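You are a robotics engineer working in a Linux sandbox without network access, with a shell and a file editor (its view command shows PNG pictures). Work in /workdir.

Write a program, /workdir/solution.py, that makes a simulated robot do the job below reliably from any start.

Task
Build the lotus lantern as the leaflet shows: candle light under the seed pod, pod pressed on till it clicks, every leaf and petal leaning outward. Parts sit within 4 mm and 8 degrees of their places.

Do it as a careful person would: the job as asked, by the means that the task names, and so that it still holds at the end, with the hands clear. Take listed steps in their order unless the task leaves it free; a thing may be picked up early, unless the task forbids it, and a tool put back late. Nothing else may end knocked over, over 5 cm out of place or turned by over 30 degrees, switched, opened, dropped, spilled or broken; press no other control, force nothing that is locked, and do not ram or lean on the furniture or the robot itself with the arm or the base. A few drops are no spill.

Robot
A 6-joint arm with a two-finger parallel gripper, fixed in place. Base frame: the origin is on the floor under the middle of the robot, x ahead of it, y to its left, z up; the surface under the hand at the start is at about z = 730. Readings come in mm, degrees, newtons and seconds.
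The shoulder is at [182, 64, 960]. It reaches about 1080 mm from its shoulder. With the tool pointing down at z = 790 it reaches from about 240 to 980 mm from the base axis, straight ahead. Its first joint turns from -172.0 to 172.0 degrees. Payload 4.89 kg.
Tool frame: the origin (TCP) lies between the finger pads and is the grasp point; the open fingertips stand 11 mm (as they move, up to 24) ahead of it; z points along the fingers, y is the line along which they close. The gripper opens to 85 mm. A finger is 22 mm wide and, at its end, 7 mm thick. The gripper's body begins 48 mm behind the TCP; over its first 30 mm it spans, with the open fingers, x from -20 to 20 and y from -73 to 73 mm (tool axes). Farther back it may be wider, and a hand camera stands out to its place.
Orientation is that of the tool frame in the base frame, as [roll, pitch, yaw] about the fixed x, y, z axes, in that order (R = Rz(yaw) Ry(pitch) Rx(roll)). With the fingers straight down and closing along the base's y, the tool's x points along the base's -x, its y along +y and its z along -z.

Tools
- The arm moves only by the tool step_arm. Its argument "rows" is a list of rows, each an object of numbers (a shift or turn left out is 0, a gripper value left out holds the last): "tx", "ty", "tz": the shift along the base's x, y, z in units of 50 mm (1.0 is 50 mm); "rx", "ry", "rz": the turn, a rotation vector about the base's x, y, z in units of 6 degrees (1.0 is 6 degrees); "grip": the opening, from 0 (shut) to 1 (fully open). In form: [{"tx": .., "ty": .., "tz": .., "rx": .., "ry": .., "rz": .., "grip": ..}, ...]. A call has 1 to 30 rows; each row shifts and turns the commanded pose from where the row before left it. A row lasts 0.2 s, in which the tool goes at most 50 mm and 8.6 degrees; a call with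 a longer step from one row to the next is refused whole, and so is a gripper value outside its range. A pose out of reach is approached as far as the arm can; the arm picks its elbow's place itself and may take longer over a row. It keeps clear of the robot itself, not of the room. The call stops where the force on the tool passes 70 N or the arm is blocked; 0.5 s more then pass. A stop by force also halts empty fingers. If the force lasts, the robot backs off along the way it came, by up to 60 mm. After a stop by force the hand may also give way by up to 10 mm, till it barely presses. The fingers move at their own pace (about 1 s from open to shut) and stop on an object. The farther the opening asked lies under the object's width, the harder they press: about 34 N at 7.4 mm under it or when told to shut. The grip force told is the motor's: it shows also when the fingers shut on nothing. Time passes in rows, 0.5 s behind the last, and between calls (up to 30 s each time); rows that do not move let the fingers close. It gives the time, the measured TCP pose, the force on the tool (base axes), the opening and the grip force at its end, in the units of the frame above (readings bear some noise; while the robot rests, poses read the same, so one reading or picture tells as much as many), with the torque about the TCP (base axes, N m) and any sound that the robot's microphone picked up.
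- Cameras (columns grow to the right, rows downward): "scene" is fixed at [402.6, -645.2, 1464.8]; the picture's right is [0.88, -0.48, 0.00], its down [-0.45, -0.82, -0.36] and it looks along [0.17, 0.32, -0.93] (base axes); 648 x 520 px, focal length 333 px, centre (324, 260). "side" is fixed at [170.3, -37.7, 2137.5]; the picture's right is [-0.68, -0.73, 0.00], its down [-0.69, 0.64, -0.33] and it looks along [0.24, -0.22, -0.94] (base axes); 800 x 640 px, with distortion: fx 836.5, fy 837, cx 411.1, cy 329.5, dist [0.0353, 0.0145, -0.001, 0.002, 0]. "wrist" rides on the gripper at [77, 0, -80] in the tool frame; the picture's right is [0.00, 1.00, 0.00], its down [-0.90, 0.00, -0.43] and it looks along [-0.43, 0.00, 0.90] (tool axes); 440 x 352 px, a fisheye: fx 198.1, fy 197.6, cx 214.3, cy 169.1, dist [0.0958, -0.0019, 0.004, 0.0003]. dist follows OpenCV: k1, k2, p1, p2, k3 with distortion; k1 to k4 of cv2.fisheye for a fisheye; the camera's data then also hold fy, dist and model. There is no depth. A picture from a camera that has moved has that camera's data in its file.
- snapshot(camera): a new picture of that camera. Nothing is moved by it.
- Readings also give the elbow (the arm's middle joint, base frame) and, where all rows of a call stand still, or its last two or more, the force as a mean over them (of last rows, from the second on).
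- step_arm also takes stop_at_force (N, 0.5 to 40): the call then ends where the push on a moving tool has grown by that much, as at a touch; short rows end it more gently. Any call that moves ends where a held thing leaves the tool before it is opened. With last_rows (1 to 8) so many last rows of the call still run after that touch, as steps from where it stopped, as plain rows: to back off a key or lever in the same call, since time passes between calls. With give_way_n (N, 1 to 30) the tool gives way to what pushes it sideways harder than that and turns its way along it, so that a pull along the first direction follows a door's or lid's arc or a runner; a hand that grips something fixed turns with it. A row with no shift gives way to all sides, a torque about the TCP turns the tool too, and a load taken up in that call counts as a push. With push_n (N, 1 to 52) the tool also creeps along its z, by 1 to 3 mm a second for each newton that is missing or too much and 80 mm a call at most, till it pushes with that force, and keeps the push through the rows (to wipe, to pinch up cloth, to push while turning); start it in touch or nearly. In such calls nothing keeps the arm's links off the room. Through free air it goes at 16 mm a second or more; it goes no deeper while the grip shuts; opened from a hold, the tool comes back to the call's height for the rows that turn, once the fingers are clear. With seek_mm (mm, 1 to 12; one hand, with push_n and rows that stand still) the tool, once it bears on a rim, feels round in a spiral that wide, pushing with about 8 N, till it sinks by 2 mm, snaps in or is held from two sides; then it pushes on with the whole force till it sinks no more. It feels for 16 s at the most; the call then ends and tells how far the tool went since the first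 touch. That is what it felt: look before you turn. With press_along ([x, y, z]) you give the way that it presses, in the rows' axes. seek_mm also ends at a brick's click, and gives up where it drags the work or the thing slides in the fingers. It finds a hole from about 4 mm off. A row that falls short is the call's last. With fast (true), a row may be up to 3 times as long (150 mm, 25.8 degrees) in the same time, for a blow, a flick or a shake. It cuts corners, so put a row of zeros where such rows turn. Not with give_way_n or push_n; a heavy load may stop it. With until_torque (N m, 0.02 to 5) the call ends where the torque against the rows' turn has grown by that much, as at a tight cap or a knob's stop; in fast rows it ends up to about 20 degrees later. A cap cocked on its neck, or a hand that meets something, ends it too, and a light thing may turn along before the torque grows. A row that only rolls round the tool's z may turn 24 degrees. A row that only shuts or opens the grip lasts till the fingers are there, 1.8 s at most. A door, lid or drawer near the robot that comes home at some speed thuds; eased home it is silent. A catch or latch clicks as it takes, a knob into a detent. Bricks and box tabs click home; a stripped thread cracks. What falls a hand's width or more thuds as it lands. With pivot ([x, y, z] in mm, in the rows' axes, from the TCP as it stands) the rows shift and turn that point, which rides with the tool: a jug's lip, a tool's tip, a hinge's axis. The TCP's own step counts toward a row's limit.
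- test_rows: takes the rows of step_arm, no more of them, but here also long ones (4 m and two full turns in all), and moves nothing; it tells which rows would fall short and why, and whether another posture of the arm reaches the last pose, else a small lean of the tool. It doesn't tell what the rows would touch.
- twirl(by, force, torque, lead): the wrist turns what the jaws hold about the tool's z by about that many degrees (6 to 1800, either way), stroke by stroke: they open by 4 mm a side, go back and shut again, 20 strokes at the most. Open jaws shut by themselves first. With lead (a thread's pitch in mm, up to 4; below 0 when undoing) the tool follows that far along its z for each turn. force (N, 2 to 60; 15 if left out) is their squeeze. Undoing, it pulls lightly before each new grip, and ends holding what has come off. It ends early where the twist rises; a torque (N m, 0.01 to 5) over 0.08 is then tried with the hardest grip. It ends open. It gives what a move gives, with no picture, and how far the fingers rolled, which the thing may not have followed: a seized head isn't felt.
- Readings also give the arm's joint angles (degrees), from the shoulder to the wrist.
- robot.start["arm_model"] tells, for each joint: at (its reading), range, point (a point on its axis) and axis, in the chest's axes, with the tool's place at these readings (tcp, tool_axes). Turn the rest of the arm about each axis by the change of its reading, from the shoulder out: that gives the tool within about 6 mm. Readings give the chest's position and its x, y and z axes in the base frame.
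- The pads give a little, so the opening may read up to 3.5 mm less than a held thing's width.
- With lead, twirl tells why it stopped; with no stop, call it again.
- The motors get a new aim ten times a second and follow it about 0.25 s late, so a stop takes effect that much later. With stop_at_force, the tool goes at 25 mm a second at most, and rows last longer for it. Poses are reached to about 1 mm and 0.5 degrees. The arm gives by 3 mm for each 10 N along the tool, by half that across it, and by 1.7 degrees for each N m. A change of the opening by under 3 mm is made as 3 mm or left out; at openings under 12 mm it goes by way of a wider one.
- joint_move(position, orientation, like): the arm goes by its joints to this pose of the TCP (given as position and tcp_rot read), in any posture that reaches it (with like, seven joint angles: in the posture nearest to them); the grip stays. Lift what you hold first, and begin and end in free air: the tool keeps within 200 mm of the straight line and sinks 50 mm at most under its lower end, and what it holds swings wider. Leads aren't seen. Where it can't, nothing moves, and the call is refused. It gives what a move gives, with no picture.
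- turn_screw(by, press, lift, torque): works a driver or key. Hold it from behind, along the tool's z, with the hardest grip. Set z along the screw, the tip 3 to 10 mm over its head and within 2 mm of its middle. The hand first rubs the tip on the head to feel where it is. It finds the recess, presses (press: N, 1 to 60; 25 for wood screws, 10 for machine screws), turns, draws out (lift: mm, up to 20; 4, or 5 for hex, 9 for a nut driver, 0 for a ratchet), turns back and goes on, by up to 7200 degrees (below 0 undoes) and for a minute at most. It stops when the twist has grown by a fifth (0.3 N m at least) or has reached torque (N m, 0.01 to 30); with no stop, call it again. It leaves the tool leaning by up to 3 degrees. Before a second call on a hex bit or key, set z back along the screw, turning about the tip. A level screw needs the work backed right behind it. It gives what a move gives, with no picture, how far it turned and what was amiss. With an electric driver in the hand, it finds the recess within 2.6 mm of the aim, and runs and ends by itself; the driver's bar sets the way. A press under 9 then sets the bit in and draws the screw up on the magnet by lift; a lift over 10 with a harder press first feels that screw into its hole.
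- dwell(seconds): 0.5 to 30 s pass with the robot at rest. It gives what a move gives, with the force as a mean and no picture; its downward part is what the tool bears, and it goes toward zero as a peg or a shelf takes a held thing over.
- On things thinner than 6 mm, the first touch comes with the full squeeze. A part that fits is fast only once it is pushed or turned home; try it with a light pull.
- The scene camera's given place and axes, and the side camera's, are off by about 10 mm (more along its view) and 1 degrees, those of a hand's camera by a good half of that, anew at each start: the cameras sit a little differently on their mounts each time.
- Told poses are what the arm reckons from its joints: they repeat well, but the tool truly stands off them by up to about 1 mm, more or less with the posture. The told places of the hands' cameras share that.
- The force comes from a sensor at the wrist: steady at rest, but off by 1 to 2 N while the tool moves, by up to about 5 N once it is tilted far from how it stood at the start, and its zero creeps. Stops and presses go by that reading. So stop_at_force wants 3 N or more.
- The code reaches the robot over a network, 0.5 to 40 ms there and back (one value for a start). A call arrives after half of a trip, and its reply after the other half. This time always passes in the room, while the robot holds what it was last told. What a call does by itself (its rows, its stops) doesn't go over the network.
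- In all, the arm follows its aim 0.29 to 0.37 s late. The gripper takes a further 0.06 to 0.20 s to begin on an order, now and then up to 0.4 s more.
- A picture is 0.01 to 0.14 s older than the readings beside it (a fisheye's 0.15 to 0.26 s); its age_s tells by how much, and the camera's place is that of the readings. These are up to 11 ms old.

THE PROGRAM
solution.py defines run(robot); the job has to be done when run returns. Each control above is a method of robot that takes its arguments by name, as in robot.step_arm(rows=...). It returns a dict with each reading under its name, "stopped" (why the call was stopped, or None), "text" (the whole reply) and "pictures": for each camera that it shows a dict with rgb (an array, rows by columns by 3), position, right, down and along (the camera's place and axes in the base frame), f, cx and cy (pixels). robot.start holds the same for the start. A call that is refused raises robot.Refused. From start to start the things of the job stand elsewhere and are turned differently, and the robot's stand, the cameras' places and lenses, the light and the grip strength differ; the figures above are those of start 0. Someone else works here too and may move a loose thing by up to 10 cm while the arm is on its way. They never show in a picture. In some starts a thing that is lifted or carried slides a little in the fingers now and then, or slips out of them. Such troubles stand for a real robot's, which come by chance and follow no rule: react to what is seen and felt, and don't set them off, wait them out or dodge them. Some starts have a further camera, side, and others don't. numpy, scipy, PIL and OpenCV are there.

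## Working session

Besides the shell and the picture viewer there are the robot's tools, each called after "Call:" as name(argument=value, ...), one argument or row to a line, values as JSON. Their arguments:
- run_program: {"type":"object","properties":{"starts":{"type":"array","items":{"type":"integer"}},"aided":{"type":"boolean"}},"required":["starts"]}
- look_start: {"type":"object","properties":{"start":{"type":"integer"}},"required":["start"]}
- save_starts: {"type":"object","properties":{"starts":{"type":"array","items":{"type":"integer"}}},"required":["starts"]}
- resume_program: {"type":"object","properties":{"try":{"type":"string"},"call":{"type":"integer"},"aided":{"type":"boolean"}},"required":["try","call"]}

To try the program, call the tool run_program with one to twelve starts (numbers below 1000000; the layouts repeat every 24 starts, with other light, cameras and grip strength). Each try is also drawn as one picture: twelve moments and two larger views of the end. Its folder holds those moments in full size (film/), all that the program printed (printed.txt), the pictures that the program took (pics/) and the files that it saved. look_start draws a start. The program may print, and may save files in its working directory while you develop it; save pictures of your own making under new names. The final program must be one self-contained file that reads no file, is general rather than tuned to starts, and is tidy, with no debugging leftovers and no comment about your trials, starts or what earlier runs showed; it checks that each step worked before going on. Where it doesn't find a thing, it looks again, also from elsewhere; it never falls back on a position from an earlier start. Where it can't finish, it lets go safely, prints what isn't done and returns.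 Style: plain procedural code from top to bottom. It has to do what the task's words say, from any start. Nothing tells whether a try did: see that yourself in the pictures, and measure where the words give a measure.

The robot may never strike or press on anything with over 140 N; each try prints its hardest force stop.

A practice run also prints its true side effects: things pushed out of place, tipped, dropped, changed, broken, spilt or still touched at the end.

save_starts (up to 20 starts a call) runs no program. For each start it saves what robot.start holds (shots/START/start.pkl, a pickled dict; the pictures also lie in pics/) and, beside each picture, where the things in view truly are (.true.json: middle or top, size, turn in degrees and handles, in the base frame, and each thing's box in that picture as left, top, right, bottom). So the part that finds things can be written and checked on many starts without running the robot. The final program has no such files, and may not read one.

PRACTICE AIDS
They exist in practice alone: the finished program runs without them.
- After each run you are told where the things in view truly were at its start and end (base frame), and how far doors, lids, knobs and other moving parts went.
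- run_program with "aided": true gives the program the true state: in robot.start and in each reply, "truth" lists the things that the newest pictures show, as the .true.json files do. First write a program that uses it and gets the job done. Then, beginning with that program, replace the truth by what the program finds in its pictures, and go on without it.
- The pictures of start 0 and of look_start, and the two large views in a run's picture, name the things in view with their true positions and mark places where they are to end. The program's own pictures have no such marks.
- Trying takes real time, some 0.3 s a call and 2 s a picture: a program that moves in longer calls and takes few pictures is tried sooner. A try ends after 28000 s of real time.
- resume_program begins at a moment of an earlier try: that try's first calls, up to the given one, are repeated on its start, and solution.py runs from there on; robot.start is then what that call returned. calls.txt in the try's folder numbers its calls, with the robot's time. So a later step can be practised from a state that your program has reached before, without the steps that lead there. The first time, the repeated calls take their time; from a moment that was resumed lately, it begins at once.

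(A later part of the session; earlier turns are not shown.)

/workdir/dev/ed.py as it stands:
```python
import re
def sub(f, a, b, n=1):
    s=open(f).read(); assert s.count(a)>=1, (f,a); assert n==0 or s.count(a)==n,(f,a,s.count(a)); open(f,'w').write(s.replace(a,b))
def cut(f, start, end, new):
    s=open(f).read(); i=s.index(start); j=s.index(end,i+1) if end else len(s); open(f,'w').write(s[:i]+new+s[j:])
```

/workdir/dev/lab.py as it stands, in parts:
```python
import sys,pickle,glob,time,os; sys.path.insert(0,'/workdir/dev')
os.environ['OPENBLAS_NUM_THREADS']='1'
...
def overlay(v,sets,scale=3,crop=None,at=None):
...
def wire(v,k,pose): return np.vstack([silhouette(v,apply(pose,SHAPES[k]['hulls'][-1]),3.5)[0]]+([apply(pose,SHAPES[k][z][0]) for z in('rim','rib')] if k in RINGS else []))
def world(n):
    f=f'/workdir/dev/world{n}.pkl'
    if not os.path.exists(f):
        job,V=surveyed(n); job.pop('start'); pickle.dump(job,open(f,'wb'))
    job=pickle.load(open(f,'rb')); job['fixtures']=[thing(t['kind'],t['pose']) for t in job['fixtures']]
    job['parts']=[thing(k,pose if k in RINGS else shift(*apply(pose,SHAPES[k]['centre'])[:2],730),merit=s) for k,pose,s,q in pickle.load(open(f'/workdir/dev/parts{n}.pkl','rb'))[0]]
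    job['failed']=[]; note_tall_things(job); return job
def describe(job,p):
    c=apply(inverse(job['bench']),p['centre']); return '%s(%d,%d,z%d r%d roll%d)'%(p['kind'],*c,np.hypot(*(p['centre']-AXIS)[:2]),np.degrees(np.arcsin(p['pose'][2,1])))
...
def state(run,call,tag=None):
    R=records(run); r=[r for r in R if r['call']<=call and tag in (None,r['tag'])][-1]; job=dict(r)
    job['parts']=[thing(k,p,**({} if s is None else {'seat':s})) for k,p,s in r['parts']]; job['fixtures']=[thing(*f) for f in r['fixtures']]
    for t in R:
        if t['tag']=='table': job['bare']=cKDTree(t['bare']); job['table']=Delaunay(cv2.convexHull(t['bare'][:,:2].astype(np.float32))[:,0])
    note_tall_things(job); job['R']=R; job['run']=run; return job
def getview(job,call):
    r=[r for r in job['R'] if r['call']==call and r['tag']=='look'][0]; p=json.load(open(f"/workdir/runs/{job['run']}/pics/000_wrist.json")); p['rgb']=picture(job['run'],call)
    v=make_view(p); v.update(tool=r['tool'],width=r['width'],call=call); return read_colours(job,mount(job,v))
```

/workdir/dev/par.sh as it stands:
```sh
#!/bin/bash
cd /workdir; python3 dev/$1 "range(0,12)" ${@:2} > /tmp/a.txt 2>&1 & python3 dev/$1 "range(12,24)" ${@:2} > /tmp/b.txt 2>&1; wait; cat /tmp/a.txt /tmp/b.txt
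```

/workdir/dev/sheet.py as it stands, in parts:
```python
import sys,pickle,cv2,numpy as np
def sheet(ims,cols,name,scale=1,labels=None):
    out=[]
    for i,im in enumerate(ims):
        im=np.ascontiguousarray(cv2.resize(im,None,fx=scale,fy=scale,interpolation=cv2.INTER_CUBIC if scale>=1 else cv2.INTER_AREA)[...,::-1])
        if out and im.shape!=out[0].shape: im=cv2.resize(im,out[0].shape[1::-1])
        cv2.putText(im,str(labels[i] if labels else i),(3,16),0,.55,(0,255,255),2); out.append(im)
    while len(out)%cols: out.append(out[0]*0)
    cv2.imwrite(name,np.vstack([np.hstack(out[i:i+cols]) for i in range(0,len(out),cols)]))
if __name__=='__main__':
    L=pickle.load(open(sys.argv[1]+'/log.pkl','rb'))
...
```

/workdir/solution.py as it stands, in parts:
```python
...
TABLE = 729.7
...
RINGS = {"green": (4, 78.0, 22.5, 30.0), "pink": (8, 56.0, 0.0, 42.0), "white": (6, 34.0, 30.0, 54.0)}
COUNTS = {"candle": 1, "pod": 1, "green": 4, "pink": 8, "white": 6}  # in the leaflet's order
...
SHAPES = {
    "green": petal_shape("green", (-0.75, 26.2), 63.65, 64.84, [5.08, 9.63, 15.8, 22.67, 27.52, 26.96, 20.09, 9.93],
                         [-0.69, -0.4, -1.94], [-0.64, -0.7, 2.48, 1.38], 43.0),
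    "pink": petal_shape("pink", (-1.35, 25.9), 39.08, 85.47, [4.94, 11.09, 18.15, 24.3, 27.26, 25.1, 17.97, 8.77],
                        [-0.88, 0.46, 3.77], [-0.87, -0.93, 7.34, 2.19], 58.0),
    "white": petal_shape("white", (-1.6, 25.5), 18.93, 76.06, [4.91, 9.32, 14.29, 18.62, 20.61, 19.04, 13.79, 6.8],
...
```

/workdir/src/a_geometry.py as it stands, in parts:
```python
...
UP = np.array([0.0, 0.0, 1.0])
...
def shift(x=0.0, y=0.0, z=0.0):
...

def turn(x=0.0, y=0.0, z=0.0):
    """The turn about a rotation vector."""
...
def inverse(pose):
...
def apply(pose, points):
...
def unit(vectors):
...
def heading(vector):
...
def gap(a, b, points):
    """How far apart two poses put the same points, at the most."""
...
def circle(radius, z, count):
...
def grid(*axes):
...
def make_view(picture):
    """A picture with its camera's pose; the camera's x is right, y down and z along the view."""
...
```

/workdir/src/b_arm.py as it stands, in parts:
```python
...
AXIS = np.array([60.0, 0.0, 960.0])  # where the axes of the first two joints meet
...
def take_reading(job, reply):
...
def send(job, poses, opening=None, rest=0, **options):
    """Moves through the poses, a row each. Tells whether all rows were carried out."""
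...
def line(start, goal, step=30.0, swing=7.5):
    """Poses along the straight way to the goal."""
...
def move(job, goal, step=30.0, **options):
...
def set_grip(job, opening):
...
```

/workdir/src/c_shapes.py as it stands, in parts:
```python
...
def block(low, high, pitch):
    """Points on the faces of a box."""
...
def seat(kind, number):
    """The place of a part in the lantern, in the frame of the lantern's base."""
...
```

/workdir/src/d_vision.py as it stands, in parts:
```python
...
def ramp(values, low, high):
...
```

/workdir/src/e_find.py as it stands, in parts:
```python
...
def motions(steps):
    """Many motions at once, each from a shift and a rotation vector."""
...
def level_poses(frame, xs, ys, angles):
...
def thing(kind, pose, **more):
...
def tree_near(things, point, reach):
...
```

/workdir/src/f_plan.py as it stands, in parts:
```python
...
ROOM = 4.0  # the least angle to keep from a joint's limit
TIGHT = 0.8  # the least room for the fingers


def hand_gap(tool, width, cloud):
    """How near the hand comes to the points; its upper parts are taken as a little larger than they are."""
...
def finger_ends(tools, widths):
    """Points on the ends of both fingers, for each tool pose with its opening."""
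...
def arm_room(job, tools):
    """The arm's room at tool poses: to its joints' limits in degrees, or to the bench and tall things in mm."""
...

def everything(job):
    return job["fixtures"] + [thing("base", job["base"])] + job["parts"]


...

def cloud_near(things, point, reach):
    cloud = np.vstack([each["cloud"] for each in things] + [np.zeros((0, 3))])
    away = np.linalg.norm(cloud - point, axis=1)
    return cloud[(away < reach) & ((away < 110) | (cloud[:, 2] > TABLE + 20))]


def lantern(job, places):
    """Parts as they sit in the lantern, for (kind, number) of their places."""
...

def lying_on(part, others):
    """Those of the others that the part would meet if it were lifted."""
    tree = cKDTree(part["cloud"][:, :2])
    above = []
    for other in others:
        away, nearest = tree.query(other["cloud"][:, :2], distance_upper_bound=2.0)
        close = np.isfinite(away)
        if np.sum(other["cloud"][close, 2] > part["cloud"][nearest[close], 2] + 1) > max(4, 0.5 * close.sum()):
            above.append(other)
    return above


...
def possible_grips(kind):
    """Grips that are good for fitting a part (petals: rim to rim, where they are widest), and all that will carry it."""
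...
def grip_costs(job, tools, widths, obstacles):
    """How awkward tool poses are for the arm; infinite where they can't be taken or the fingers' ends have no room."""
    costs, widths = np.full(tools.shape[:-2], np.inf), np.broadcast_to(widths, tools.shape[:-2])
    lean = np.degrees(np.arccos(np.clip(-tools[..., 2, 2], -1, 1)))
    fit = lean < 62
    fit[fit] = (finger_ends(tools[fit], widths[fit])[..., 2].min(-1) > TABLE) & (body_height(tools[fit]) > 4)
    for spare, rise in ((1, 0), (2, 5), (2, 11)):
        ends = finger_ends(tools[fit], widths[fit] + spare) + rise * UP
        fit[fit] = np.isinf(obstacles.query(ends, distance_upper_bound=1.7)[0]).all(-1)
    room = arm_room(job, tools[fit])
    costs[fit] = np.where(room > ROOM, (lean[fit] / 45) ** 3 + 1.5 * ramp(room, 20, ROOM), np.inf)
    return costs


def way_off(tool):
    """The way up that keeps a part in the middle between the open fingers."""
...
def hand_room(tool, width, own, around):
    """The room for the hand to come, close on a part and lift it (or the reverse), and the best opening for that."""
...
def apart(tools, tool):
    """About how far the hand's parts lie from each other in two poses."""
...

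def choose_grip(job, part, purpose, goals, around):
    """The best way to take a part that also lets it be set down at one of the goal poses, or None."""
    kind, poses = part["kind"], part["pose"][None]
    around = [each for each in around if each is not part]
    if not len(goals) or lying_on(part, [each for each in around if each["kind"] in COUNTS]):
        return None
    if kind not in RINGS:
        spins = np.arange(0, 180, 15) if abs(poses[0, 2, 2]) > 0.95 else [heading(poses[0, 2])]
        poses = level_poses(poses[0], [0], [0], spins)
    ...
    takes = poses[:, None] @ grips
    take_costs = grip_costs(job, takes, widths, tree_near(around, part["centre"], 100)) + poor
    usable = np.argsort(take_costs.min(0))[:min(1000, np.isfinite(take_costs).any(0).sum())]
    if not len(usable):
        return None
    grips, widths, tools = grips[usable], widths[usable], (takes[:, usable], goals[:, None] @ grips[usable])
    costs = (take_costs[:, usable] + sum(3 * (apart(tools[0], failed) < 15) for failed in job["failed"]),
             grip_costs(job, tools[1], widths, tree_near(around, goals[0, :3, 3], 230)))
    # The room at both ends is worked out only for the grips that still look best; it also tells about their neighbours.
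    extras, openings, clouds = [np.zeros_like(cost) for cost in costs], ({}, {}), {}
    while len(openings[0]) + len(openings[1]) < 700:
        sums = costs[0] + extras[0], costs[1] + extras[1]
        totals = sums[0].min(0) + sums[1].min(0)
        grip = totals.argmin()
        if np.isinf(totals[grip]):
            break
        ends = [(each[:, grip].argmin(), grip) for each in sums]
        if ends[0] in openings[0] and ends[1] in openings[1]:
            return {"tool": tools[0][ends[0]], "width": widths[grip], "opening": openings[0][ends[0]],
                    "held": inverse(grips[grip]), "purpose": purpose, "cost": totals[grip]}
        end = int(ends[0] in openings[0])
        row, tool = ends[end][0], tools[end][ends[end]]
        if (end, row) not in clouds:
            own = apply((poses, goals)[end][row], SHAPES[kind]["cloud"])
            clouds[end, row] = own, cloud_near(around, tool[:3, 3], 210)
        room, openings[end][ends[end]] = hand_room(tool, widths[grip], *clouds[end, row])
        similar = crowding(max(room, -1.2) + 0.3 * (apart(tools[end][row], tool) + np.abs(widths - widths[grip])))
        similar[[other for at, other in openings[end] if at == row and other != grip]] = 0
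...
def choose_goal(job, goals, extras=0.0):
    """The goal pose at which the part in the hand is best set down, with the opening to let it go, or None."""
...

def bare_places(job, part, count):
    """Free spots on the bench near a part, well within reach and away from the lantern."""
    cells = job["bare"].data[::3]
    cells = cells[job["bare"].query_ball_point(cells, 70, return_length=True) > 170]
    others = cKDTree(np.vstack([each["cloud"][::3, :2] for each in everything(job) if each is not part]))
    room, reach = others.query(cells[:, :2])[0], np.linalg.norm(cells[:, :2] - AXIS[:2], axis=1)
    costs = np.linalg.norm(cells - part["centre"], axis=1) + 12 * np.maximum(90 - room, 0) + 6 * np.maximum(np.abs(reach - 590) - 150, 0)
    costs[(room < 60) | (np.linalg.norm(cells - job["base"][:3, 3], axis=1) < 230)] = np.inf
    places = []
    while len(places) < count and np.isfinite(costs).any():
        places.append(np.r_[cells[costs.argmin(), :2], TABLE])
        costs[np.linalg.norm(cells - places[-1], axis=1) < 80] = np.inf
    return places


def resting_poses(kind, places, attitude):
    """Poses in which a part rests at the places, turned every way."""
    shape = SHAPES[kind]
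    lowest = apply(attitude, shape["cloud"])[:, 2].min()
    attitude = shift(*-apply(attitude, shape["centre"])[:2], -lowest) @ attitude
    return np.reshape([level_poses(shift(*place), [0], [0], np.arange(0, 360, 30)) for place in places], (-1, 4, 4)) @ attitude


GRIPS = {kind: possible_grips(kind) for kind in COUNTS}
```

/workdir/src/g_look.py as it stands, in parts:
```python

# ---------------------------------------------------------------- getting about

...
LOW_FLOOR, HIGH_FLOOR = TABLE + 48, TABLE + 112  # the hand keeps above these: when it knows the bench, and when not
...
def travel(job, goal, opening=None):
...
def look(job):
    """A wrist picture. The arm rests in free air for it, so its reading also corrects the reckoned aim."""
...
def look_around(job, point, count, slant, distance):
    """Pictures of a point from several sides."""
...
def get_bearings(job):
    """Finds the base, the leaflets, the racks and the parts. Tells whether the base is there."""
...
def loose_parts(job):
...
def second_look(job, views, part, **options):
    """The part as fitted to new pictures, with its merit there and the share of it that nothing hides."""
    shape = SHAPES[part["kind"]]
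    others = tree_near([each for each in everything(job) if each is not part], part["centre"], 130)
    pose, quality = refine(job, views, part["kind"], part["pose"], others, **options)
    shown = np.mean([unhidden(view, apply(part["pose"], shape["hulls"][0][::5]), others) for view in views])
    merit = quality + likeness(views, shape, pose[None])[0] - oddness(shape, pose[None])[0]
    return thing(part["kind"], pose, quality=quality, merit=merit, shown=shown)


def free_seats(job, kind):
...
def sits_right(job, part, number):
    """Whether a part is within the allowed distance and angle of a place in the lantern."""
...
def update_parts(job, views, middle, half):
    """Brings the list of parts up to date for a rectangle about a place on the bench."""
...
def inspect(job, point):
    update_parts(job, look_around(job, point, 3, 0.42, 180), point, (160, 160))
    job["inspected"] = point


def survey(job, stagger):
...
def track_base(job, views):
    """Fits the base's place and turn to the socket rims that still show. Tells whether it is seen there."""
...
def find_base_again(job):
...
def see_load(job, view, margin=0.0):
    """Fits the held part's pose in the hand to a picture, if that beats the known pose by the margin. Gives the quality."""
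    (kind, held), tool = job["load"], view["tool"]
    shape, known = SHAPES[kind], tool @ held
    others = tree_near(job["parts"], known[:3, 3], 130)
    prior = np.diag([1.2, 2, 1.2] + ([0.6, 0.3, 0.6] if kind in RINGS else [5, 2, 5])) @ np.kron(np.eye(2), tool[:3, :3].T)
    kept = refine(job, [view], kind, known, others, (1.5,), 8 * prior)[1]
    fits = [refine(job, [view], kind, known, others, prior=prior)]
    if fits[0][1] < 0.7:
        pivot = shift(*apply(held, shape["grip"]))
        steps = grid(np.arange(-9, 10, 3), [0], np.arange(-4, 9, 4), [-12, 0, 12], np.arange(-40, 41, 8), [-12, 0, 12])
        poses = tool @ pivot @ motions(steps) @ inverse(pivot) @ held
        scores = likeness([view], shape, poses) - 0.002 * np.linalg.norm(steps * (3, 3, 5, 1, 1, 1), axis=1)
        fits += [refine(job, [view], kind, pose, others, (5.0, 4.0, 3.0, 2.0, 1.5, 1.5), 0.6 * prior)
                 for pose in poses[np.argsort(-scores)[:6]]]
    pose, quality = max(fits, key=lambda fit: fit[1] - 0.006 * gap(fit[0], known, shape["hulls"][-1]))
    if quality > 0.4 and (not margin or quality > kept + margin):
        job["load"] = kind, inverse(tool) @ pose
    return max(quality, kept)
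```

```bash
cd /workdir && cat > dev/hand.py <<'E'
from lab import *
ims=[]; lab=[]
for a in sys.argv[3:]:
  run,calls=a.split(':')
  for c in map(int,calls.split(',')):
    job=state(run,c,'load'); v=getview(job,c); k,h=job['load']; W=wire(v,k,v['tool']@h); W0=wire(v,k,v['tool']@job['prior'])
    ims.append(overlay(v,[(W0[::2],(0,0,255)),(W[::2],(255,0,0))],float(sys.argv[1]),(320,400))); lab.append(c)
sheet(ims,int(sys.argv[2]),'v/a.png',1,lab)
E
python3 dev/hand.py 3 5 009_start2:1613,1615,1617,1561,1563,1565 009_start1:1154,1156,1312,1314; grep -A22 "^15[45][0-9].*TASK\|^160[0-9].*TASK" runs/009_start2/out.txt | grep -v base | cut -c1-170
```

```text
1553 2264  TASK white(-110,-185,z64 r831 t2) fit c1.0 w41 o56 lean1 t4 m1.24 cpu139
1561 2281    load q0.64/0.64 [0.8 0.1 1. ] [-0.4  0.1  0.4]
1561 2281   take True q0.76 [ 0.4  0.  -0. ] w 40.3
1563 2286    load q0.61/0.76 [-3.7 -0.5  2.9] [-0.5  5.6  0.5]
1565 2288    load q0.52/0.64 [-1.6  0.1  1.2] [ 0.1 -2.4 -0.3]
1567 2290   press False 16.7:4 aside [0. 0.]
1570 2293    load q0.62/0.73 [10.   0.1 -0. ] [ -0.  -15.4  -0.9]
1573 2298   press False 15.1:2 14.9:5 aside [0. 0.]
1576 2300    load q0.77/0.77 [-0.3 -0.2  0.8] [0.  1.1 0.5]
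1579 2304   press False 15.6:3 15.5:4 aside [0. 0.]
1582 2307    load q0.74/0.74 [0.1 0.3 0.2] [0.3 0.2 0.4]
1597 2326   press True 14.3:1 13.4:1 11.7:1 10.9:0 9.2:1 6.8:1 4.6:1 1.5:1 0.3:1 -0.7:1 -1.9:2 -2.1:4 -2.5:6 -2.7:5 aside [ 0.  -0.1]
1599 2330   FIT True white (1, 55.3)
1605 2341  TASK white(-168,-172,z14 r783 t63) fit c5.8 w41 o51 lean19 t44T m1.74 cpu143
1613 2357    load q0.68/0.69 [-0.7  0.2  0.1] [-0.1  0.6 -1.7]
1613 2357   take True q0.88 [-0.4 -0.1  0. ] w 40.7
1615 2361    load q0.83/0.83 [ 0.2 -0.   0. ] [ 0.2  0.2 -0.2]
1617 2363    load q0.72/0.72 [ 0.7 -0.1 -0.1] [-0.1 -0.5  0. ]
1630 2379   press True 13.8:-0 13.2:-0 12.1:1 11.0:0 9.1:0 7.1:0 4.2:1 1.9:3 1.1:4 0.5:4 -0.3:6 -0.3:4 aside [0.1 0. ]
1632 2383   FIT True white (0, 44.2)
1638 2392  TASK white(-89,-406,z5 r1017 t72) carry c9.3 w41 o56 lean51 t124 m1.85 cpu145
1646 2413   take False q0.94 [-0.1 -0.1  0. ] w 9.9
1652 2420  TASK white(-84,-407,z7 r1020 t71) carry c10.2 w41 o56 lean38 t108 m1.51 cpu146
1657 2428   !! stopped in row 1: the held thing left the tool; the commanded pose is now the measured one [] [2.3, -0.6, 11.0] 8.7
1659 2432   take False q0.92 [ 1.  -0.1 -0. ] w 8.7
1665 2438   parts 20 new ['white(-75,-402,z6 r1022 t73) 1.81'] gone ['white(-84,-407,z7 r1020 t71)'] doubted 0
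1665 2438  TASK white(-75,-402,z6 r1022 t73) carry c6.6 w41 o56 lean42 t116 m1.81 cpu147
1673 2450    load q0.78/0.78 [ 0.2  0.1 -0.2] [ 0.1 -0.4 -0. ]
1673 2450   take True q0.92 [-0.1 -0.1  0. ] w 40.7
1675 2454    load q0.70/0.70 [-0.4 -0.   0.1] [0.1 0.5 0.3]
1679 2462   PUT (0.0, 55.7) white(-256,-183,z6 r739 t72)
1685 2470  TASK white(-261,-185,z6 r737 t72) fit c6.9 w41 o56 lean36 t36T m1.69 cpu148
1693 2482    load q0.74/0.74 [-0.8  0.6  0.1] [ 0.4  0.5 -0.4]
1693 2482   take True q0.85 [0.2 0.3 0. ] w 40.7
```

View /workdir/v/a.png

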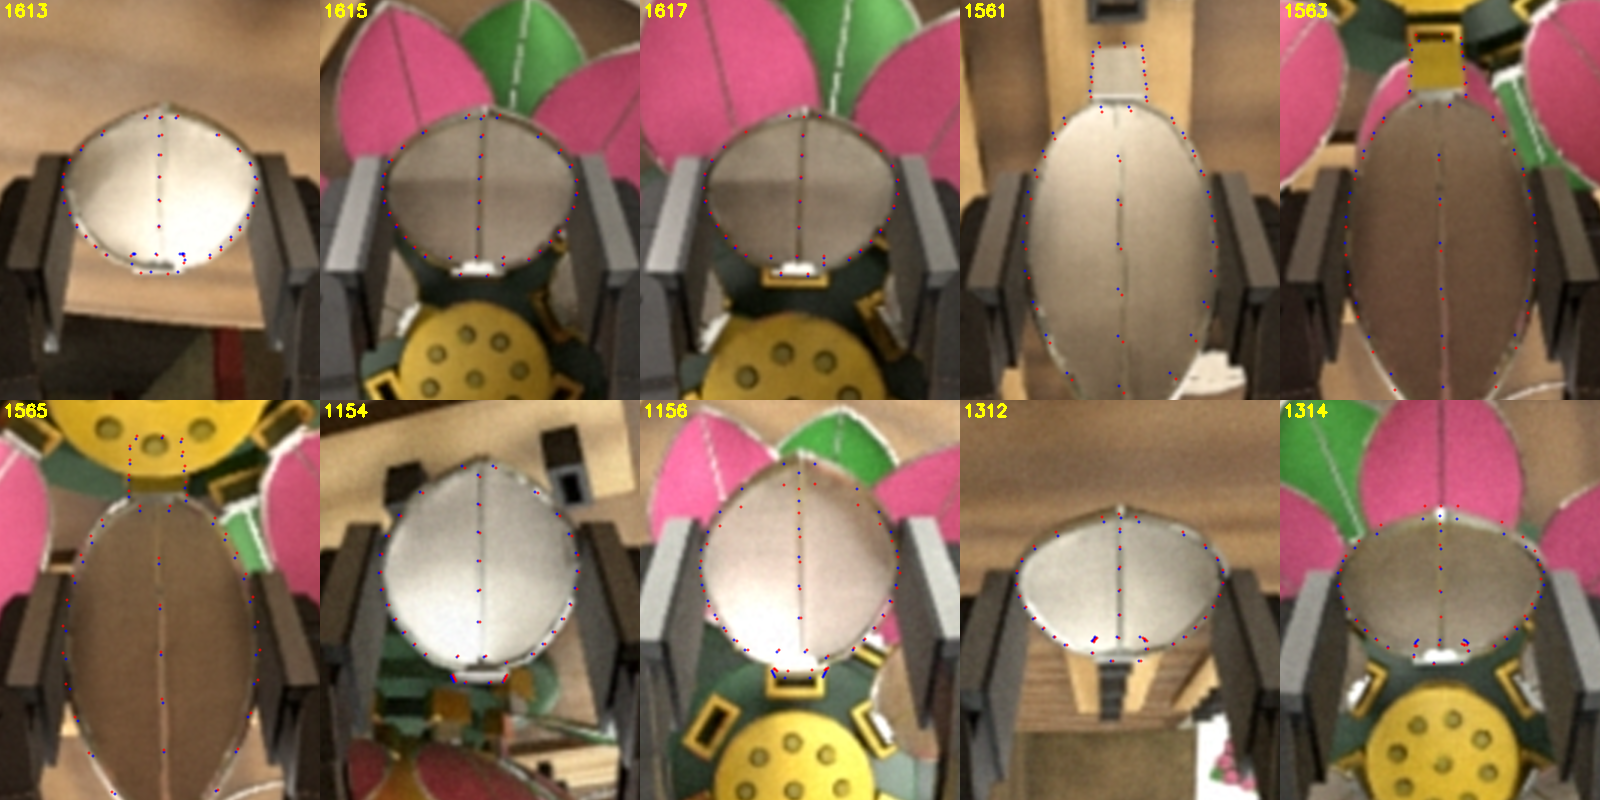

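```bash
cd /workdir && cat > /tmp/e.py <<'E'
import sys; sys.path.insert(0,'/workdir/dev')
from ed import *
f='src/g_look.py'
sub(f,'''fit[1] - 0.006 * gap(fit[0], known, shape["hulls"][-1]))''','''fit[1] - 0.2 * np.tanh(gap(fit[0], known, shape["hulls"][-1]) / 8))''')
f='src/f_plan.py'
sub(f,'''TIGHT = 0.8  # the least room for the fingers
''','''TIGHT = 0.8  # the least room for the fingers
MOST_LEAN = 78.0  # of the hand, from straight down
''')
cut(f,'def everything','def cloud_near',r'''def fixed_things(job):
    return job["fixtures"] + [thing("base", job["base"])]


def everything(job, but=None):
    return fixed_things(job) + [part for part in job["parts"] if part is not but]


def note_tall_things(job):
    """What the arm has to pass over or round. The other kit's place, beyond its stand, counts as taken."""
    clouds = [each["cloud"][::5] for each in everything(job)]
    for stand in job["fixtures"][2:3]:
        side = np.sign(apply(inverse(job["bench"]), stand["centre"])[1])
        clouds.append(apply(stand["pose"], block((-200, 80, 0), (200, 400, 240), 20.0) * (1, side, 1)))
    cloud = np.vstack(clouds)
    job["tall"] = cKDTree(cloud[cloud[:, 2] > TABLE + 25])


''')
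cut(f,'def lying_on','# ------',r'''def covered(part, around):
    """Whether the part would meet another one if it were lifted."""
    tree = cKDTree(part["cloud"][:, :2])
    for other in around:
        if other["kind"] in COUNTS:
            away, nearest = tree.query(other["cloud"][:, :2], distance_upper_bound=2.0)
            close = np.isfinite(away)
            if np.sum(other["cloud"][close, 2] > part["cloud"][nearest[close], 2] + 1) > max(4, 0.5 * close.sum()):
                return True
    return False


''')
sub(f,'fit = lean < 62','fit = lean < MOST_LEAN')
cut(f,'def choose_grip','    # The room at both ends',r'''def tried_before(job, tools):
    """Extra costs for tool poses like those that didn't bring the work on."""
    return sum(3.5 * ramp(apart(tools, tried), 60, 10) for tried in job["tried"])


def choose_grip(job, part, purpose, goals, around):
    """The best way to take a part that also lets it be set down at one of the goal poses, or None."""
    kind, poses = part["kind"], part["pose"][None]
    if not len(goals) or covered(part, around):
        return None
    if kind not in RINGS:
        spins = np.arange(0, 180, 15) if abs(poses[0, 2, 2]) > 0.95 else [heading(poses[0, 2])]
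        poses = level_poses(poses[0], [0], [0], spins)
    downward = (GRIPS[kind][purpose][0][:, :3, 2] @ -goals[:, 2, :3].T).max(1) > np.cos(np.radians(MOST_LEAN))
    grips, widths, poor = (each[downward] for each in GRIPS[kind][purpose])
    takes = poses[:, None] @ grips
    take_costs = grip_costs(job, takes, widths, tree_near(around, part["centre"], 100)) + poor
    usable = np.argsort(take_costs.min(0))[:min(1000, np.isfinite(take_costs).any(0).sum())]
    if not len(usable):
        return None
    grips, widths, tools = grips[usable], widths[usable], (takes[:, usable], goals[:, None] @ grips[usable])
    costs = (take_costs[:, usable] + tried_before(job, tools[0]),
             grip_costs(job, tools[1], widths, tree_near(around, goals[0, :3, 3], 230)))
''')
sub(f,'"cost": totals[grip]}','"cost": sums[0][ends[0]]}')
cut(f,'def bare_places','',r'''def bare_places(job, part, count):
    """Free spots on the bench near a part, well within reach and away from the lantern and the other kit."""
    cells = job["bare"].data[::3]
    cells = cells[job["bare"].query_ball_point(cells, 70, return_length=True) > 170]
    others = cKDTree(np.vstack([each["cloud"][::3, :2] for each in everything(job, part)]))
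    room, reach = others.query(cells[:, :2])[0], np.linalg.norm(cells[:, :2] - AXIS[:2], axis=1)
    costs = np.linalg.norm(cells - part["centre"], axis=1)
    costs += 12 * np.maximum(90 - room, 0) + 6 * np.maximum(np.abs(reach - 590) - 150, 0)
    costs[(room < 60) | (np.linalg.norm(cells - job["base"][:3, 3], axis=1) < 230)] = np.inf
    costs[job["fixtures"][2]["tree"].query(cells, distance_upper_bound=130)[0] < 130] = np.inf
    places = []
    while len(places) < count and np.isfinite(costs).any():
        places.append(np.r_[cells[costs.argmin(), :2], TABLE])
        costs[np.linalg.norm(cells - places[-1], axis=1) < 80] = np.inf
    return places


def resting_poses(kind, places, attitude):
    """Poses in which a part touches the bench at the places, turned every way."""
    shape = SHAPES[kind]
    lowest = apply(attitude, shape["cloud"])[:, 2].min()
    attitude = shift(*-apply(attitude, shape["centre"])[:2], -lowest) @ attitude
    return np.reshape([level_poses(shift(*place), [0], [0], np.arange(0, 360, 30)) for place in places], (-1, 4, 4)) @ attitude


def handy_poses(job, part):
    """Ways to lay a part down on the bare bench, the best first: each has poses, and how unhandy they are for the next grip.

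    A petal that lies overturned can't be laid right side up at once; it is stood up so that it tips over the right way.
    """
    kind, shape = part["kind"], SHAPES[part["kind"]]
    if kind not in RINGS:
        attitudes = [(shape["rest"], [0]), (turn(y=88), [-45])]
    elif part["pose"][2, :3] @ shape["rest"][2, :3] > 0.2:
        attitudes = [(shape["rest"], [12, 38])]
    else:
        attitudes = [(turn(y=tip) @ shape["rest"], []) for tip in (0, -35, 35, -52, 52, -66, 66)]
        attitudes.append((shape["overturned"], [60, 75]))
    places, ways = bare_places(job, part, 4), []
    for attitude, tilts in attitudes:
        poses = resting_poses(kind, places, attitude)
        extras = 5 * ramp(apart(poses, part["pose"]), 100, 30)
        for side, tilt in enumerate(tilts):
            grip = shift(*shape["grip"]) @ turn(y=180 - tilt) @ turn(z=180 * side) @ shift(z=-18)
            extras += 3 * (arm_room(job, poses @ grip) < ROOM + 1)
        ways.append((poses, extras))
    return ways


def choose_carry(job, part, around):
    """The best way to take a part and lay it down handier, or None."""
    for goals, _ in handy_poses(job, part):
        plan = choose_grip(job, part, "carry", goals, around)
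        if plan:
            return plan
    return None


# ---------------------------------------------------------------- pulling a petal free

def free_slides(job, part, obstacles):
    """The level shifts by which a lying part gets along the bench without meeting anything."""
    cloud, slides = part["cloud"][::2] + 3 * UP, []
    touching = np.isfinite(obstacles.query(cloud, distance_upper_bound=2.2)[0]).sum()
    for way in circle(1, 0, 24):
        for steps in range(1, 33):
            if np.isfinite(obstacles.query(cloud + 5 * steps * way, distance_upper_bound=2.2)[0]).sum() > 1.5 * touching + 2:
                break
            if steps in (2, 4, 7, 12, 20, 32):
                slides.append(5 * steps * way)
    slides = np.reshape(slides, (-1, 3))
    return slides[job["table"].find_simplex((part["centre"] + slides + 60 * unit(slides))[:, :2]) >= 0]


def touch_poses(part):
    """Tool poses that set the shut fingertips on a petal's rib, and how far from the petal's middle they do."""
    lean, toward, spin = grid([3, 16, 28, 38, 46, 54], np.arange(0, 360, 30), np.arange(0, 360, 45)).T
    axes = np.eye(6)
    tools = motions(np.outer(toward, axes[5])) @ motions(np.outer(180 + lean, axes[4])) @ motions(np.outer(spin, axes[5]))
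    ends = finger_ends(tools, np.zeros(len(tools)))
    lowest = ends[..., 2].min(1, keepdims=True)
    weights = np.exp((lowest - ends[..., 2]) / 3)
    tools[:, :3, 3] = -np.c_[np.einsum("nk,nki->ni", weights, ends[..., :2]) / weights.sum(1, keepdims=True), lowest - 2]
    spots = apply(part["pose"], SHAPES[part["kind"]]["rib"][0][[0, 3, 8]])
    return np.vstack([shift(*spot) @ tools for spot in spots]), np.repeat(np.linalg.norm(spots - spots[1], axis=1), len(tools))


def choose_pull(job, part, around):
    """The best way to slide a lying petal to where it is easier to take, or None."""
    if part["kind"] not in RINGS or part["pose"][2, 2] > 0.95:
        return None
    obstacles = tree_near(around, part["centre"], 270)
    slides = np.vstack([np.zeros(3), free_slides(job, part, obstacles)])
    grips, widths, poor = (each[::37] for each in GRIPS[part["kind"]]["carry"])
    troubles = np.array([-np.log(np.exp(-grip_costs(job, shift(*slide) @ part["pose"] @ grips, widths + 4, obstacles) - poor).sum() + 1e-4)
                         for slide in slides])
    troubles += np.linalg.norm(slides, axis=1) / 150 + 3 * ramp(np.linalg.norm(part["centre"] + slides - AXIS, axis=1), 800, 1200)
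    tools, off_middle = touch_poses(part)
    start_costs, best = grip_costs(job, tools, 0.0, obstacles) + off_middle / 15, (np.inf, None)
    cloud = cloud_near(around, part["centre"], 330)
    for number in np.argsort(troubles)[:12]:
        slide = slides[number]
        if troubles[number] > troubles[0] - 0.3:
            break
        costs = troubles[number] + start_costs + grip_costs(job, shift(*slide) @ tools, 0.0, obstacles)
        costs += sum(3 * ramp(np.linalg.norm(part["centre"] + slide - end), 50, 5) for end in job["pulled"])
        for each in np.argsort(costs)[:60]:
            along = np.linspace(0, 1, int(np.linalg.norm(slide) / 20) + 2)
            if costs[each] < best[0] and all(hand_gap(shift(*share * slide) @ tools[each], 0.0, cloud) > 2.5 for share in along):
                if hand_room(tools[each], 0.0, cloud[:0], cloud)[1]:
                    best = costs[each], {"purpose": "pull", "tool": tools[each], "slide": slide, "opening": 0.0}
    return best[1]


GRIPS = {kind: possible_grips(kind) for kind in COUNTS}
''')
sub('src/g_look.py','[each for each in everything(job) if each is not part]','everything(job, part)')
E
python3 /tmp/e.py; cat > src/h_work.py <<'E'


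# ---------------------------------------------------------------- handling parts

HOVER = 55.0
GUARD = 7.0  # a push that ends a careful move
# Where to try, in turn, when a part doesn't go in: outward and sideways, in steps.
SEARCH = np.array([(0, 0), (1, 0), (-1, 0), (0, 1), (0, -1), (2, 0), (-2, 0), (1, 1), (-1, -1), (1, -1), (-1, 1)])


def holding(job):
    return job["width"] > 4


def lower(job, goal, slow):
    """Moves to the goal, carefully for the last stretch. Tells whether it got there."""
    way = (job["aim"] - goal)[:3, 3]
    if np.linalg.norm(way) > slow and not move(job, shift(*slow * unit(way)) @ goal, 14):
        return False
    return move(job, goal, 2.5, stop_at_force=GUARD) or np.linalg.norm((job["tool"] - goal)[:3, 3]) < 2.5


def let_go(job, opening):
    """Opens the fingers and draws them away from the part."""
    set_grip(job, opening)
    job["load"], way = None, way_off(job["aim"])
    clear = shift(*20 * way) @ job["aim"]
    send(job, line(job["aim"], clear, 5) + line(clear, shift(*(HOVER - 20) * way) @ clear, 14), rest=2)


def approach(job, part, plan):
    """Brings the hand over a part and looks once more. Gives the tool's pose at the part, or None if that has gone."""
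    way = UP if plan["purpose"] == "pull" else way_off(plan["tool"])
    if not travel(job, shift(*HOVER * way) @ plan["tool"], plan["opening"]):
        return None
    seen = second_look(job, [look(job)], part, prior=np.diag([1.5, 1.5, 30, 30, 30, 1]))
    if seen["quality"] < 0.3:
        return plan["tool"] if seen["shown"] < 0.3 else None
    return shift(*seen["centre"] - part["centre"]) @ plan["tool"]


def pull(job, tool, slide):
    """Slides a petal along under the shut fingertips, with a light and even press."""
    height, done, length = 10.0, 0.0, np.linalg.norm(slide)
    move(job, shift(z=height) @ tool, 14, rest=3)
    zero = job["force"]
    for _ in range(70):
        push = job["force"] - zero
        if done >= length or height < -25 or np.linalg.norm(push[:2]) > GUARD:
            break
        height += np.clip((push[2] - 4.5) / 3.5, -1.6, 2.0)
        done = min(done + 8 * (2 < push[2] < 8), length)
        move(job, shift(*slide * done / length + height * UP) @ tool, 4, rest=2)
    move(job, shift(z=HOVER) @ job["aim"], 10, rest=2)


def take(job, part, plan, tool):
    """Picks a part up. Tells whether the hand holds it well enough for the purpose."""
    fitting = plan["purpose"] == "fit"
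    if lower(job, tool, 16):
        set_grip(job, 0)
        if abs(job["width"] - plan["width"]) < (3.5 if fitting else 0.25 * plan["width"]):
            job["load"] = part["kind"], inverse(job["tool"]) @ tool @ plan["held"]
            if move(job, shift(z=18) @ tool, 3, stop_at_force=GUARD + 3) and move(job, shift(z=HOVER) @ tool, 14, rest=2):
                if holding(job) and (see_load(job, look(job)) > 0.4 or not fitting):
                    job["parts"] = [other for other in job["parts"] if other is not part]
                    note_tall_things(job)
                    return True
            if holding(job):
                lower(job, shift(z=2) @ tool, 40)
    let_go(job, plan["opening"])
    return False


def put_down(job, part):
    """Lays the held part on a free spot of the bench, or else back where it was."""
    kind, held = job["load"]
    goal, opening = part["pose"], job["width"] + 10
    for goals, extras in handy_poses(job, part):
        choice = choose_goal(job, goals, extras)
        if choice:
            goal, opening = goals[choice[0]], choice[1]
            break
    if travel(job, shift(z=HOVER) @ goal @ inverse(held)):
        known = see_load(job, look(job), 0.15) > 0.4
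        cloud = SHAPES[kind]["cloud"]
        lowest = np.vstack([apply(job["aim"] @ job["load"][1], cloud), finger_ends(job["aim"], np.array(job["width"]))])[:, 2].min()
        lower(job, shift(z=apply(goal, cloud)[:, 2].min() + 1.5 - lowest) @ job["aim"], 10 if known else 35)
    if holding(job):
        job["parts"].append(thing(kind, job["tool"] @ job["load"][1]))
        note_tall_things(job)
    let_go(job, opening)


def seat_poses(job, kind):
    """The free places for a kind of part in the lantern: their numbers and poses."""
    free = [(number, spin) for number in free_seats(job, kind) for spin in ([0] if kind in RINGS else range(0, 360, 30))]
    return [number for number, _ in free], np.array([job["base"] @ seat(kind, number) @ turn(z=spin) for number, spin in free])


def held_back(job, way, zero):
    """Whether something holds the part back when the hand takes it a little that way."""
    start = job["aim"]
    for step in np.arange(1.0, 4.6, 0.7):
        move(job, shift(*step * way) @ start, rest=2)
        if (zero - job["force"]) @ way > 1.2:
            return move(job, start)
    move(job, start)
    return False


def press_home(job, kind, home):
    """Feels the held part down into its place, step by step. Tells whether it is all the way in."""
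    depth = DEPTHS[kind]
    move(job, shift(z=depth + 2.5) @ home, 4, rest=3)
    zero, height, aside = job["force"], depth + 2.0, np.zeros(2)
    while True:
        left, push = job["tool"][2, 3] - home[2, 3], job["force"] - zero
        clicked = kind == "pod" and ("snap" in job["text"] or "click" in job["text"])
        at_mouth, on_the_way, at_bottom = (7, 30, 30) if kind == "pod" else (3, 12, 5)
        if clicked or push[2] > (at_mouth if left > depth - 4 else on_the_way if left > 1.5 else at_bottom):
            break
        if left < -7 or height < -25 or not holding(job):
            return False
        height -= 2.6 if 4 < left < depth - 4 and push[2] < 4 else 1.3
        aside += 0.08 * np.clip(push[:2], -6, 6) * (np.abs(push[:2]) > 1.5)
        move(job, shift(*aside, height) @ home, rest=2)
    move(job, shift(z=max(push[2] - 2, 0) / 3.5) @ job["aim"])
    if clicked or left > 3.5 or kind == "candle":
        return clicked or left < 3.5
    return held_back(job, UP if kind == "pod" else 0.5 * UP + (job["tool"] @ job["load"][1])[:3, 1], zero)


def insert(job, goal):
    """Brings the held part to its place, looking before each try. Tells whether it is home."""
    kind, place = job["load"][0], inverse(job["base"]) @ goal

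    def tool_at(height, x=0.0, y=0.0):
        return shift(z=height) @ job["base"] @ place @ shift(x, y) @ inverse(job["load"][1])

    for _ in range(3):
        if not travel(job, tool_at(HOVER)):
            return False
        view = look(job)
        if see_load(job, view, 0.22) < 0.3:
            return False
        if track_base(job, [view]):
            break
        if not find_base_again(job):
            return False
    for x, y in SEARCH * (2.2 if kind in RINGS else 1.2):
        over = tool_at(DEPTHS[kind] + 7)
        if arm_room(job, over) < 0 or not move(job, over, 10, rest=2):
            return False
        view = look(job)
        see_load(job, view, 0.36 if kind == "white" else 0.15)
        track_base(job, [view])
        if press_home(job, kind, tool_at(0, x, y)):
            return True
        if not holding(job):
            return False
        move(job, shift(z=over[2, 3] - job["aim"][2, 3]) @ job["aim"], 4)
    return False


def fit_load(job, part):
    """Puts the held part in a free place of the lantern, or else back on the bench. Tells whether it is in."""
    kind = part["kind"]
    numbers, goals = seat_poses(job, kind)
    # The places in line with the arm are the hardest to get at, so they are filled first.
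    choice = choose_goal(job, goals, 2 - 2 * (goals[:, :3, 0] @ unit((job["base"][:3, 3] - AXIS) * (1, 1, 0))) ** 4)
    if choice and insert(job, goals[choice[0]]):
        let_go(job, choice[1])
        job["parts"] += lantern(job, [(kind, numbers[choice[0]])])
        note_tall_things(job)
        return True
    if choice:
        move(job, shift(z=40) @ job["aim"], 8)
    if holding(job):
        put_down(job, part)
    job["load"] = None
    return False


def check_lantern(job):
    """Looks the lantern over; parts that are seen not to be in their places count as loose. Tells whether all are right."""
    middle = job["base"][:3, 3] + 60 * UP
    views = look_around(job, middle, 5, 0.6, 230)
    if not track_base(job, views):
        find_base_again(job)
    parts, right = loose_parts(job), True
    for part in job["parts"]:
        if "seat" in part:
            seen = second_look(job, views, part, prior=np.diag([2, 2, 2, 1.5, 1.5, 1.5]))
            if seen["shown"] < 0.35 or (seen["quality"] > 0.3 and sits_right(job, seen, part["seat"])):
                parts.append(part)
            else:
                parts, right = parts + [seen] * (seen["quality"] > 0.3), False
    job["parts"] = parts
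    if not right:
        update_parts(job, views, middle, (240, 240))
    return right


# ---------------------------------------------------------------- the job

def in_the_way(job, part):
    """Whether a loose part lies where the finished lantern would cover it or keep the hand from it."""
    if "in the way" not in part:
        away = np.linalg.norm(part["cloud"][:, :2] - job["base"][:2, 3], axis=1).min()
        part["in the way"] = away < 135
        if 135 <= away < 230:
            finished = lantern(job, [(kind, number) for kind in RINGS for number in range(COUNTS[kind])])
            plan = choose_carry(job, part, fixed_things(job) + finished)
            part["in the way"] = not plan or plan["cost"] > 5
    return part["in the way"]


def choose_plan(job, part, its_turn):
    """What to do with a part: fit it, else lay it ready elsewhere, else pull it free; a poor grip is the last resort."""
    around = everything(job, part)
    fit = choose_grip(job, part, "fit", seat_poses(job, part["kind"])[1], around) if its_turn else None
    if fit and fit["cost"] < 6:
        return fit
    carry = choose_carry(job, part, around)
    grip = fit if fit and (not carry or fit["cost"] < carry["cost"] + 3) else carry
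    if grip and grip["cost"] < 6:
        return grip
    pulls = sum(np.linalg.norm(part["centre"] - end) < 100 for end in job["pulled"])
    return grip if grip and grip["cost"] < 6 + 2 * pulls else choose_pull(job, part, around) or grip


def next_task(job, kind):
    """The part to handle next and the plan for it, or None: first what is in the way, then the step's own parts."""
    loose = sorted(loose_parts(job), key=lambda part: np.linalg.norm(part["centre"] - job["focus"]))
    clutter = [part for part in loose if kind in RINGS and in_the_way(job, part)]
    for group in (clutter, [part for part in loose if part["kind"] == kind]):
        blockers = [other for part in group for other in loose if 0 < np.linalg.norm(other["centre"] - part["centre"]) < 90]
        for part in group + blockers:
            its_turn = part["kind"] == kind and (group is not clutter or all(other is part for other in clutter))
            plan = choose_plan(job, part, its_turn)
            if plan:
                return part, plan
    return None


def do_task(job, part, plan):
    """Carries a plan out; unless the part went into the lantern, looks where it ended."""
    tool = approach(job, part, plan)
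    if tool is not None and plan["purpose"] == "pull":
        pull(job, tool, plan["slide"])
        place = part["centre"] + plan["slide"]
    elif tool is not None and take(job, part, plan, tool):
        if plan["purpose"] == "carry":
            put_down(job, part)
        elif fit_load(job, part):
            return
        place = apply(job["tool"] @ plan["held"], SHAPES[part["kind"]]["centre"])
        place[2] = TABLE + (60 if np.linalg.norm(place[:2] - job["base"][:2, 3]) < 120 else 10)
    else:
        place = part["centre"]
    if plan["purpose"] == "pull":
        job["pulled"].append(part["centre"] + plan["slide"])
    else:
        job["tried"].append(plan["tool"])
    inspect(job, place)


def build(job):
    """Works through the leaflet's steps, checking the lantern after each. Tells whether it is finished."""
    checked, surveys, expected = [], 0, sum(COUNTS.values())
    for _ in range(200):
        steps = [kind for kind in COUNTS if free_seats(job, kind) or kind not in checked]
        if not steps:
            return True
        if not free_seats(job, steps[0]):
            checked += steps[:1] * check_lantern(job)
            continue
        task = next_task(job, steps[0]) if len(job["parts"]) >= expected else None
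        if task is None:
            surveys += 1
            if surveys > 9:
                break
            survey(job, 60 * (surveys % 3))
        expected = len(job["parts"])
        if task and job["fresh"] and np.linalg.norm(task[0]["centre"] - job["focus"]) < 60:
            job["fresh"] = False
            do_task(job, *task)
        elif task:
            inspect(job, task[0]["centre"])
    return False


def run(robot):
    job = {"robot": robot, "load": None, "fixtures": [], "parts": [], "tried": [], "pulled": [], "fresh": False,
           "floor": HIGH_FLOOR, "tall": cKDTree(np.zeros((1, 3)))}
    take_reading(job, robot.start)
    job["aim"], job["focus"] = job["tool"], job["tool"][:3, 3]
    job["eye"] = inverse(job["tool"]) @ make_view(robot.start["pictures"]["wrist"])["pose"]
    if not get_bearings(job):
        print("Not done: the lantern's base wasn't found.")
    elif build(job):
        print("The lantern is built.")
    else:
        missing = [f"{len(free_seats(job, kind))} {kind}" for kind in COUNTS if free_seats(job, kind)]
        print("Not done. Parts still to be fitted:", ", ".join(missing))
E
sed -i 's/    job\["inspected"\] = point/    job["focus"], job["fresh"] = point, True/' src/g_look.py
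sed -i "s/job\['failed'\]=\[\]/job['tried']=[]; job['pulled']=[]; job['focus']=job['tool'][:3,3]/" dev/lab.py
cat > dev/t20.py <<'E'
from lab import *
for n in eval(sys.argv[1]):
    job=world(n); t=time.time(); log=[]; P=job['parts']; nd=0; order=list(COUNTS)
    for p in P:
        kind=p['kind']; job['parts']=[p]; w=in_the_way(job,p)
        if not w: job['parts']+=lantern(job,[(k,i) for k in order[:order.index(kind)] for i in range(COUNTS[k])])
        t1=time.time(); plan=choose_plan(job,p,not w or kind in order[:3])
        if not plan: log.append('NONE '+describe(job,p))
        elif plan['purpose']=='fit': nd+=1; log+=['fit%.0f'%plan['cost']]*int(plan['cost']>6)
        elif plan['purpose']=='carry': log.append('%s%s%.0f'%(kind[0],'T' if plan['width']<20 else 'B',plan['cost']))
        else:
            q=thing(kind,shift(*plan['slide'])@p['pose']); job['parts'][0]=q; dt=time.time()-t1; p2=choose_plan(job,q,False)
            log.append('[PULL %s %s lean%d t%.1f -> %s]'%(describe(job,p),(plan['slide']@job['bench'][:3,:2]).astype(int),np.degrees(np.arccos(-plan['tool'][2,2])),p2 and p2['purpose']+'%.0f'%p2.get('cost',0)))
    print(n,'t%.0f'%(time.time()-t),nd,' '.join(log))
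E
time dev/par.sh t20.py
```

```text
Traceback (most recent call last):
  File "/workdir/dev/t20.py", line 13, in <module>
    log.append('[PULL %s %s lean%d t%.1f -> %s]'%(describe(job,p),(plan['slide']@job['bench'][:3,:2]).astype(int),np.degrees(np.arccos(-plan['tool'][2,2])),p2 and p2['purpose']+'%.0f'%p2.get('cost',0)))
               ~~~~~~~~~~~~~~~~~~~~~~~~~~~~~~~~~^~~~~~~~~~~~~~~~~~~~~~~~~~~~~~~~~~~~~~~~~~~~~~~~~~~~~~~~~~~~~~~~~~~~~~~~~~~~~~~~~~~~~~~~~~~~~~~~~~~~~~~~~~~~~~~~~~~~~~~~~~~~~~~~~~~~~~~~~~~~~~~~~~~~~~~~~
TypeError: must be real number, not str
Traceback (most recent call last):
  File "/workdir/dev/t20.py", line 13, in <module>
    log.append('[PULL %s %s lean%d t%.1f -> %s]'%(describe(job,p),(plan['slide']@job['bench'][:3,:2]).astype(int),np.degrees(np.arccos(-plan['tool'][2,2])),p2 and p2['purpose']+'%.0f'%p2.get('cost',0)))
               ~~~~~~~~~~~~~~~~~~~~~~~~~~~~~~~~~^~~~~~~~~~~~~~~~~~~~~~~~~~~~~~~~~~~~~~~~~~~~~~~~~~~~~~~~~~~~~~~~~~~~~~~~~~~~~~~~~~~~~~~~~~~~~~~~~~~~~~~~~~~~~~~~~~~~~~~~~~~~~~~~~~~~~~~~~~~~~~~~~~~~~~~~~
TypeError: must be real number, not str
real	0m15.074s
user	0m21.071s
sys	0m0.576s
```

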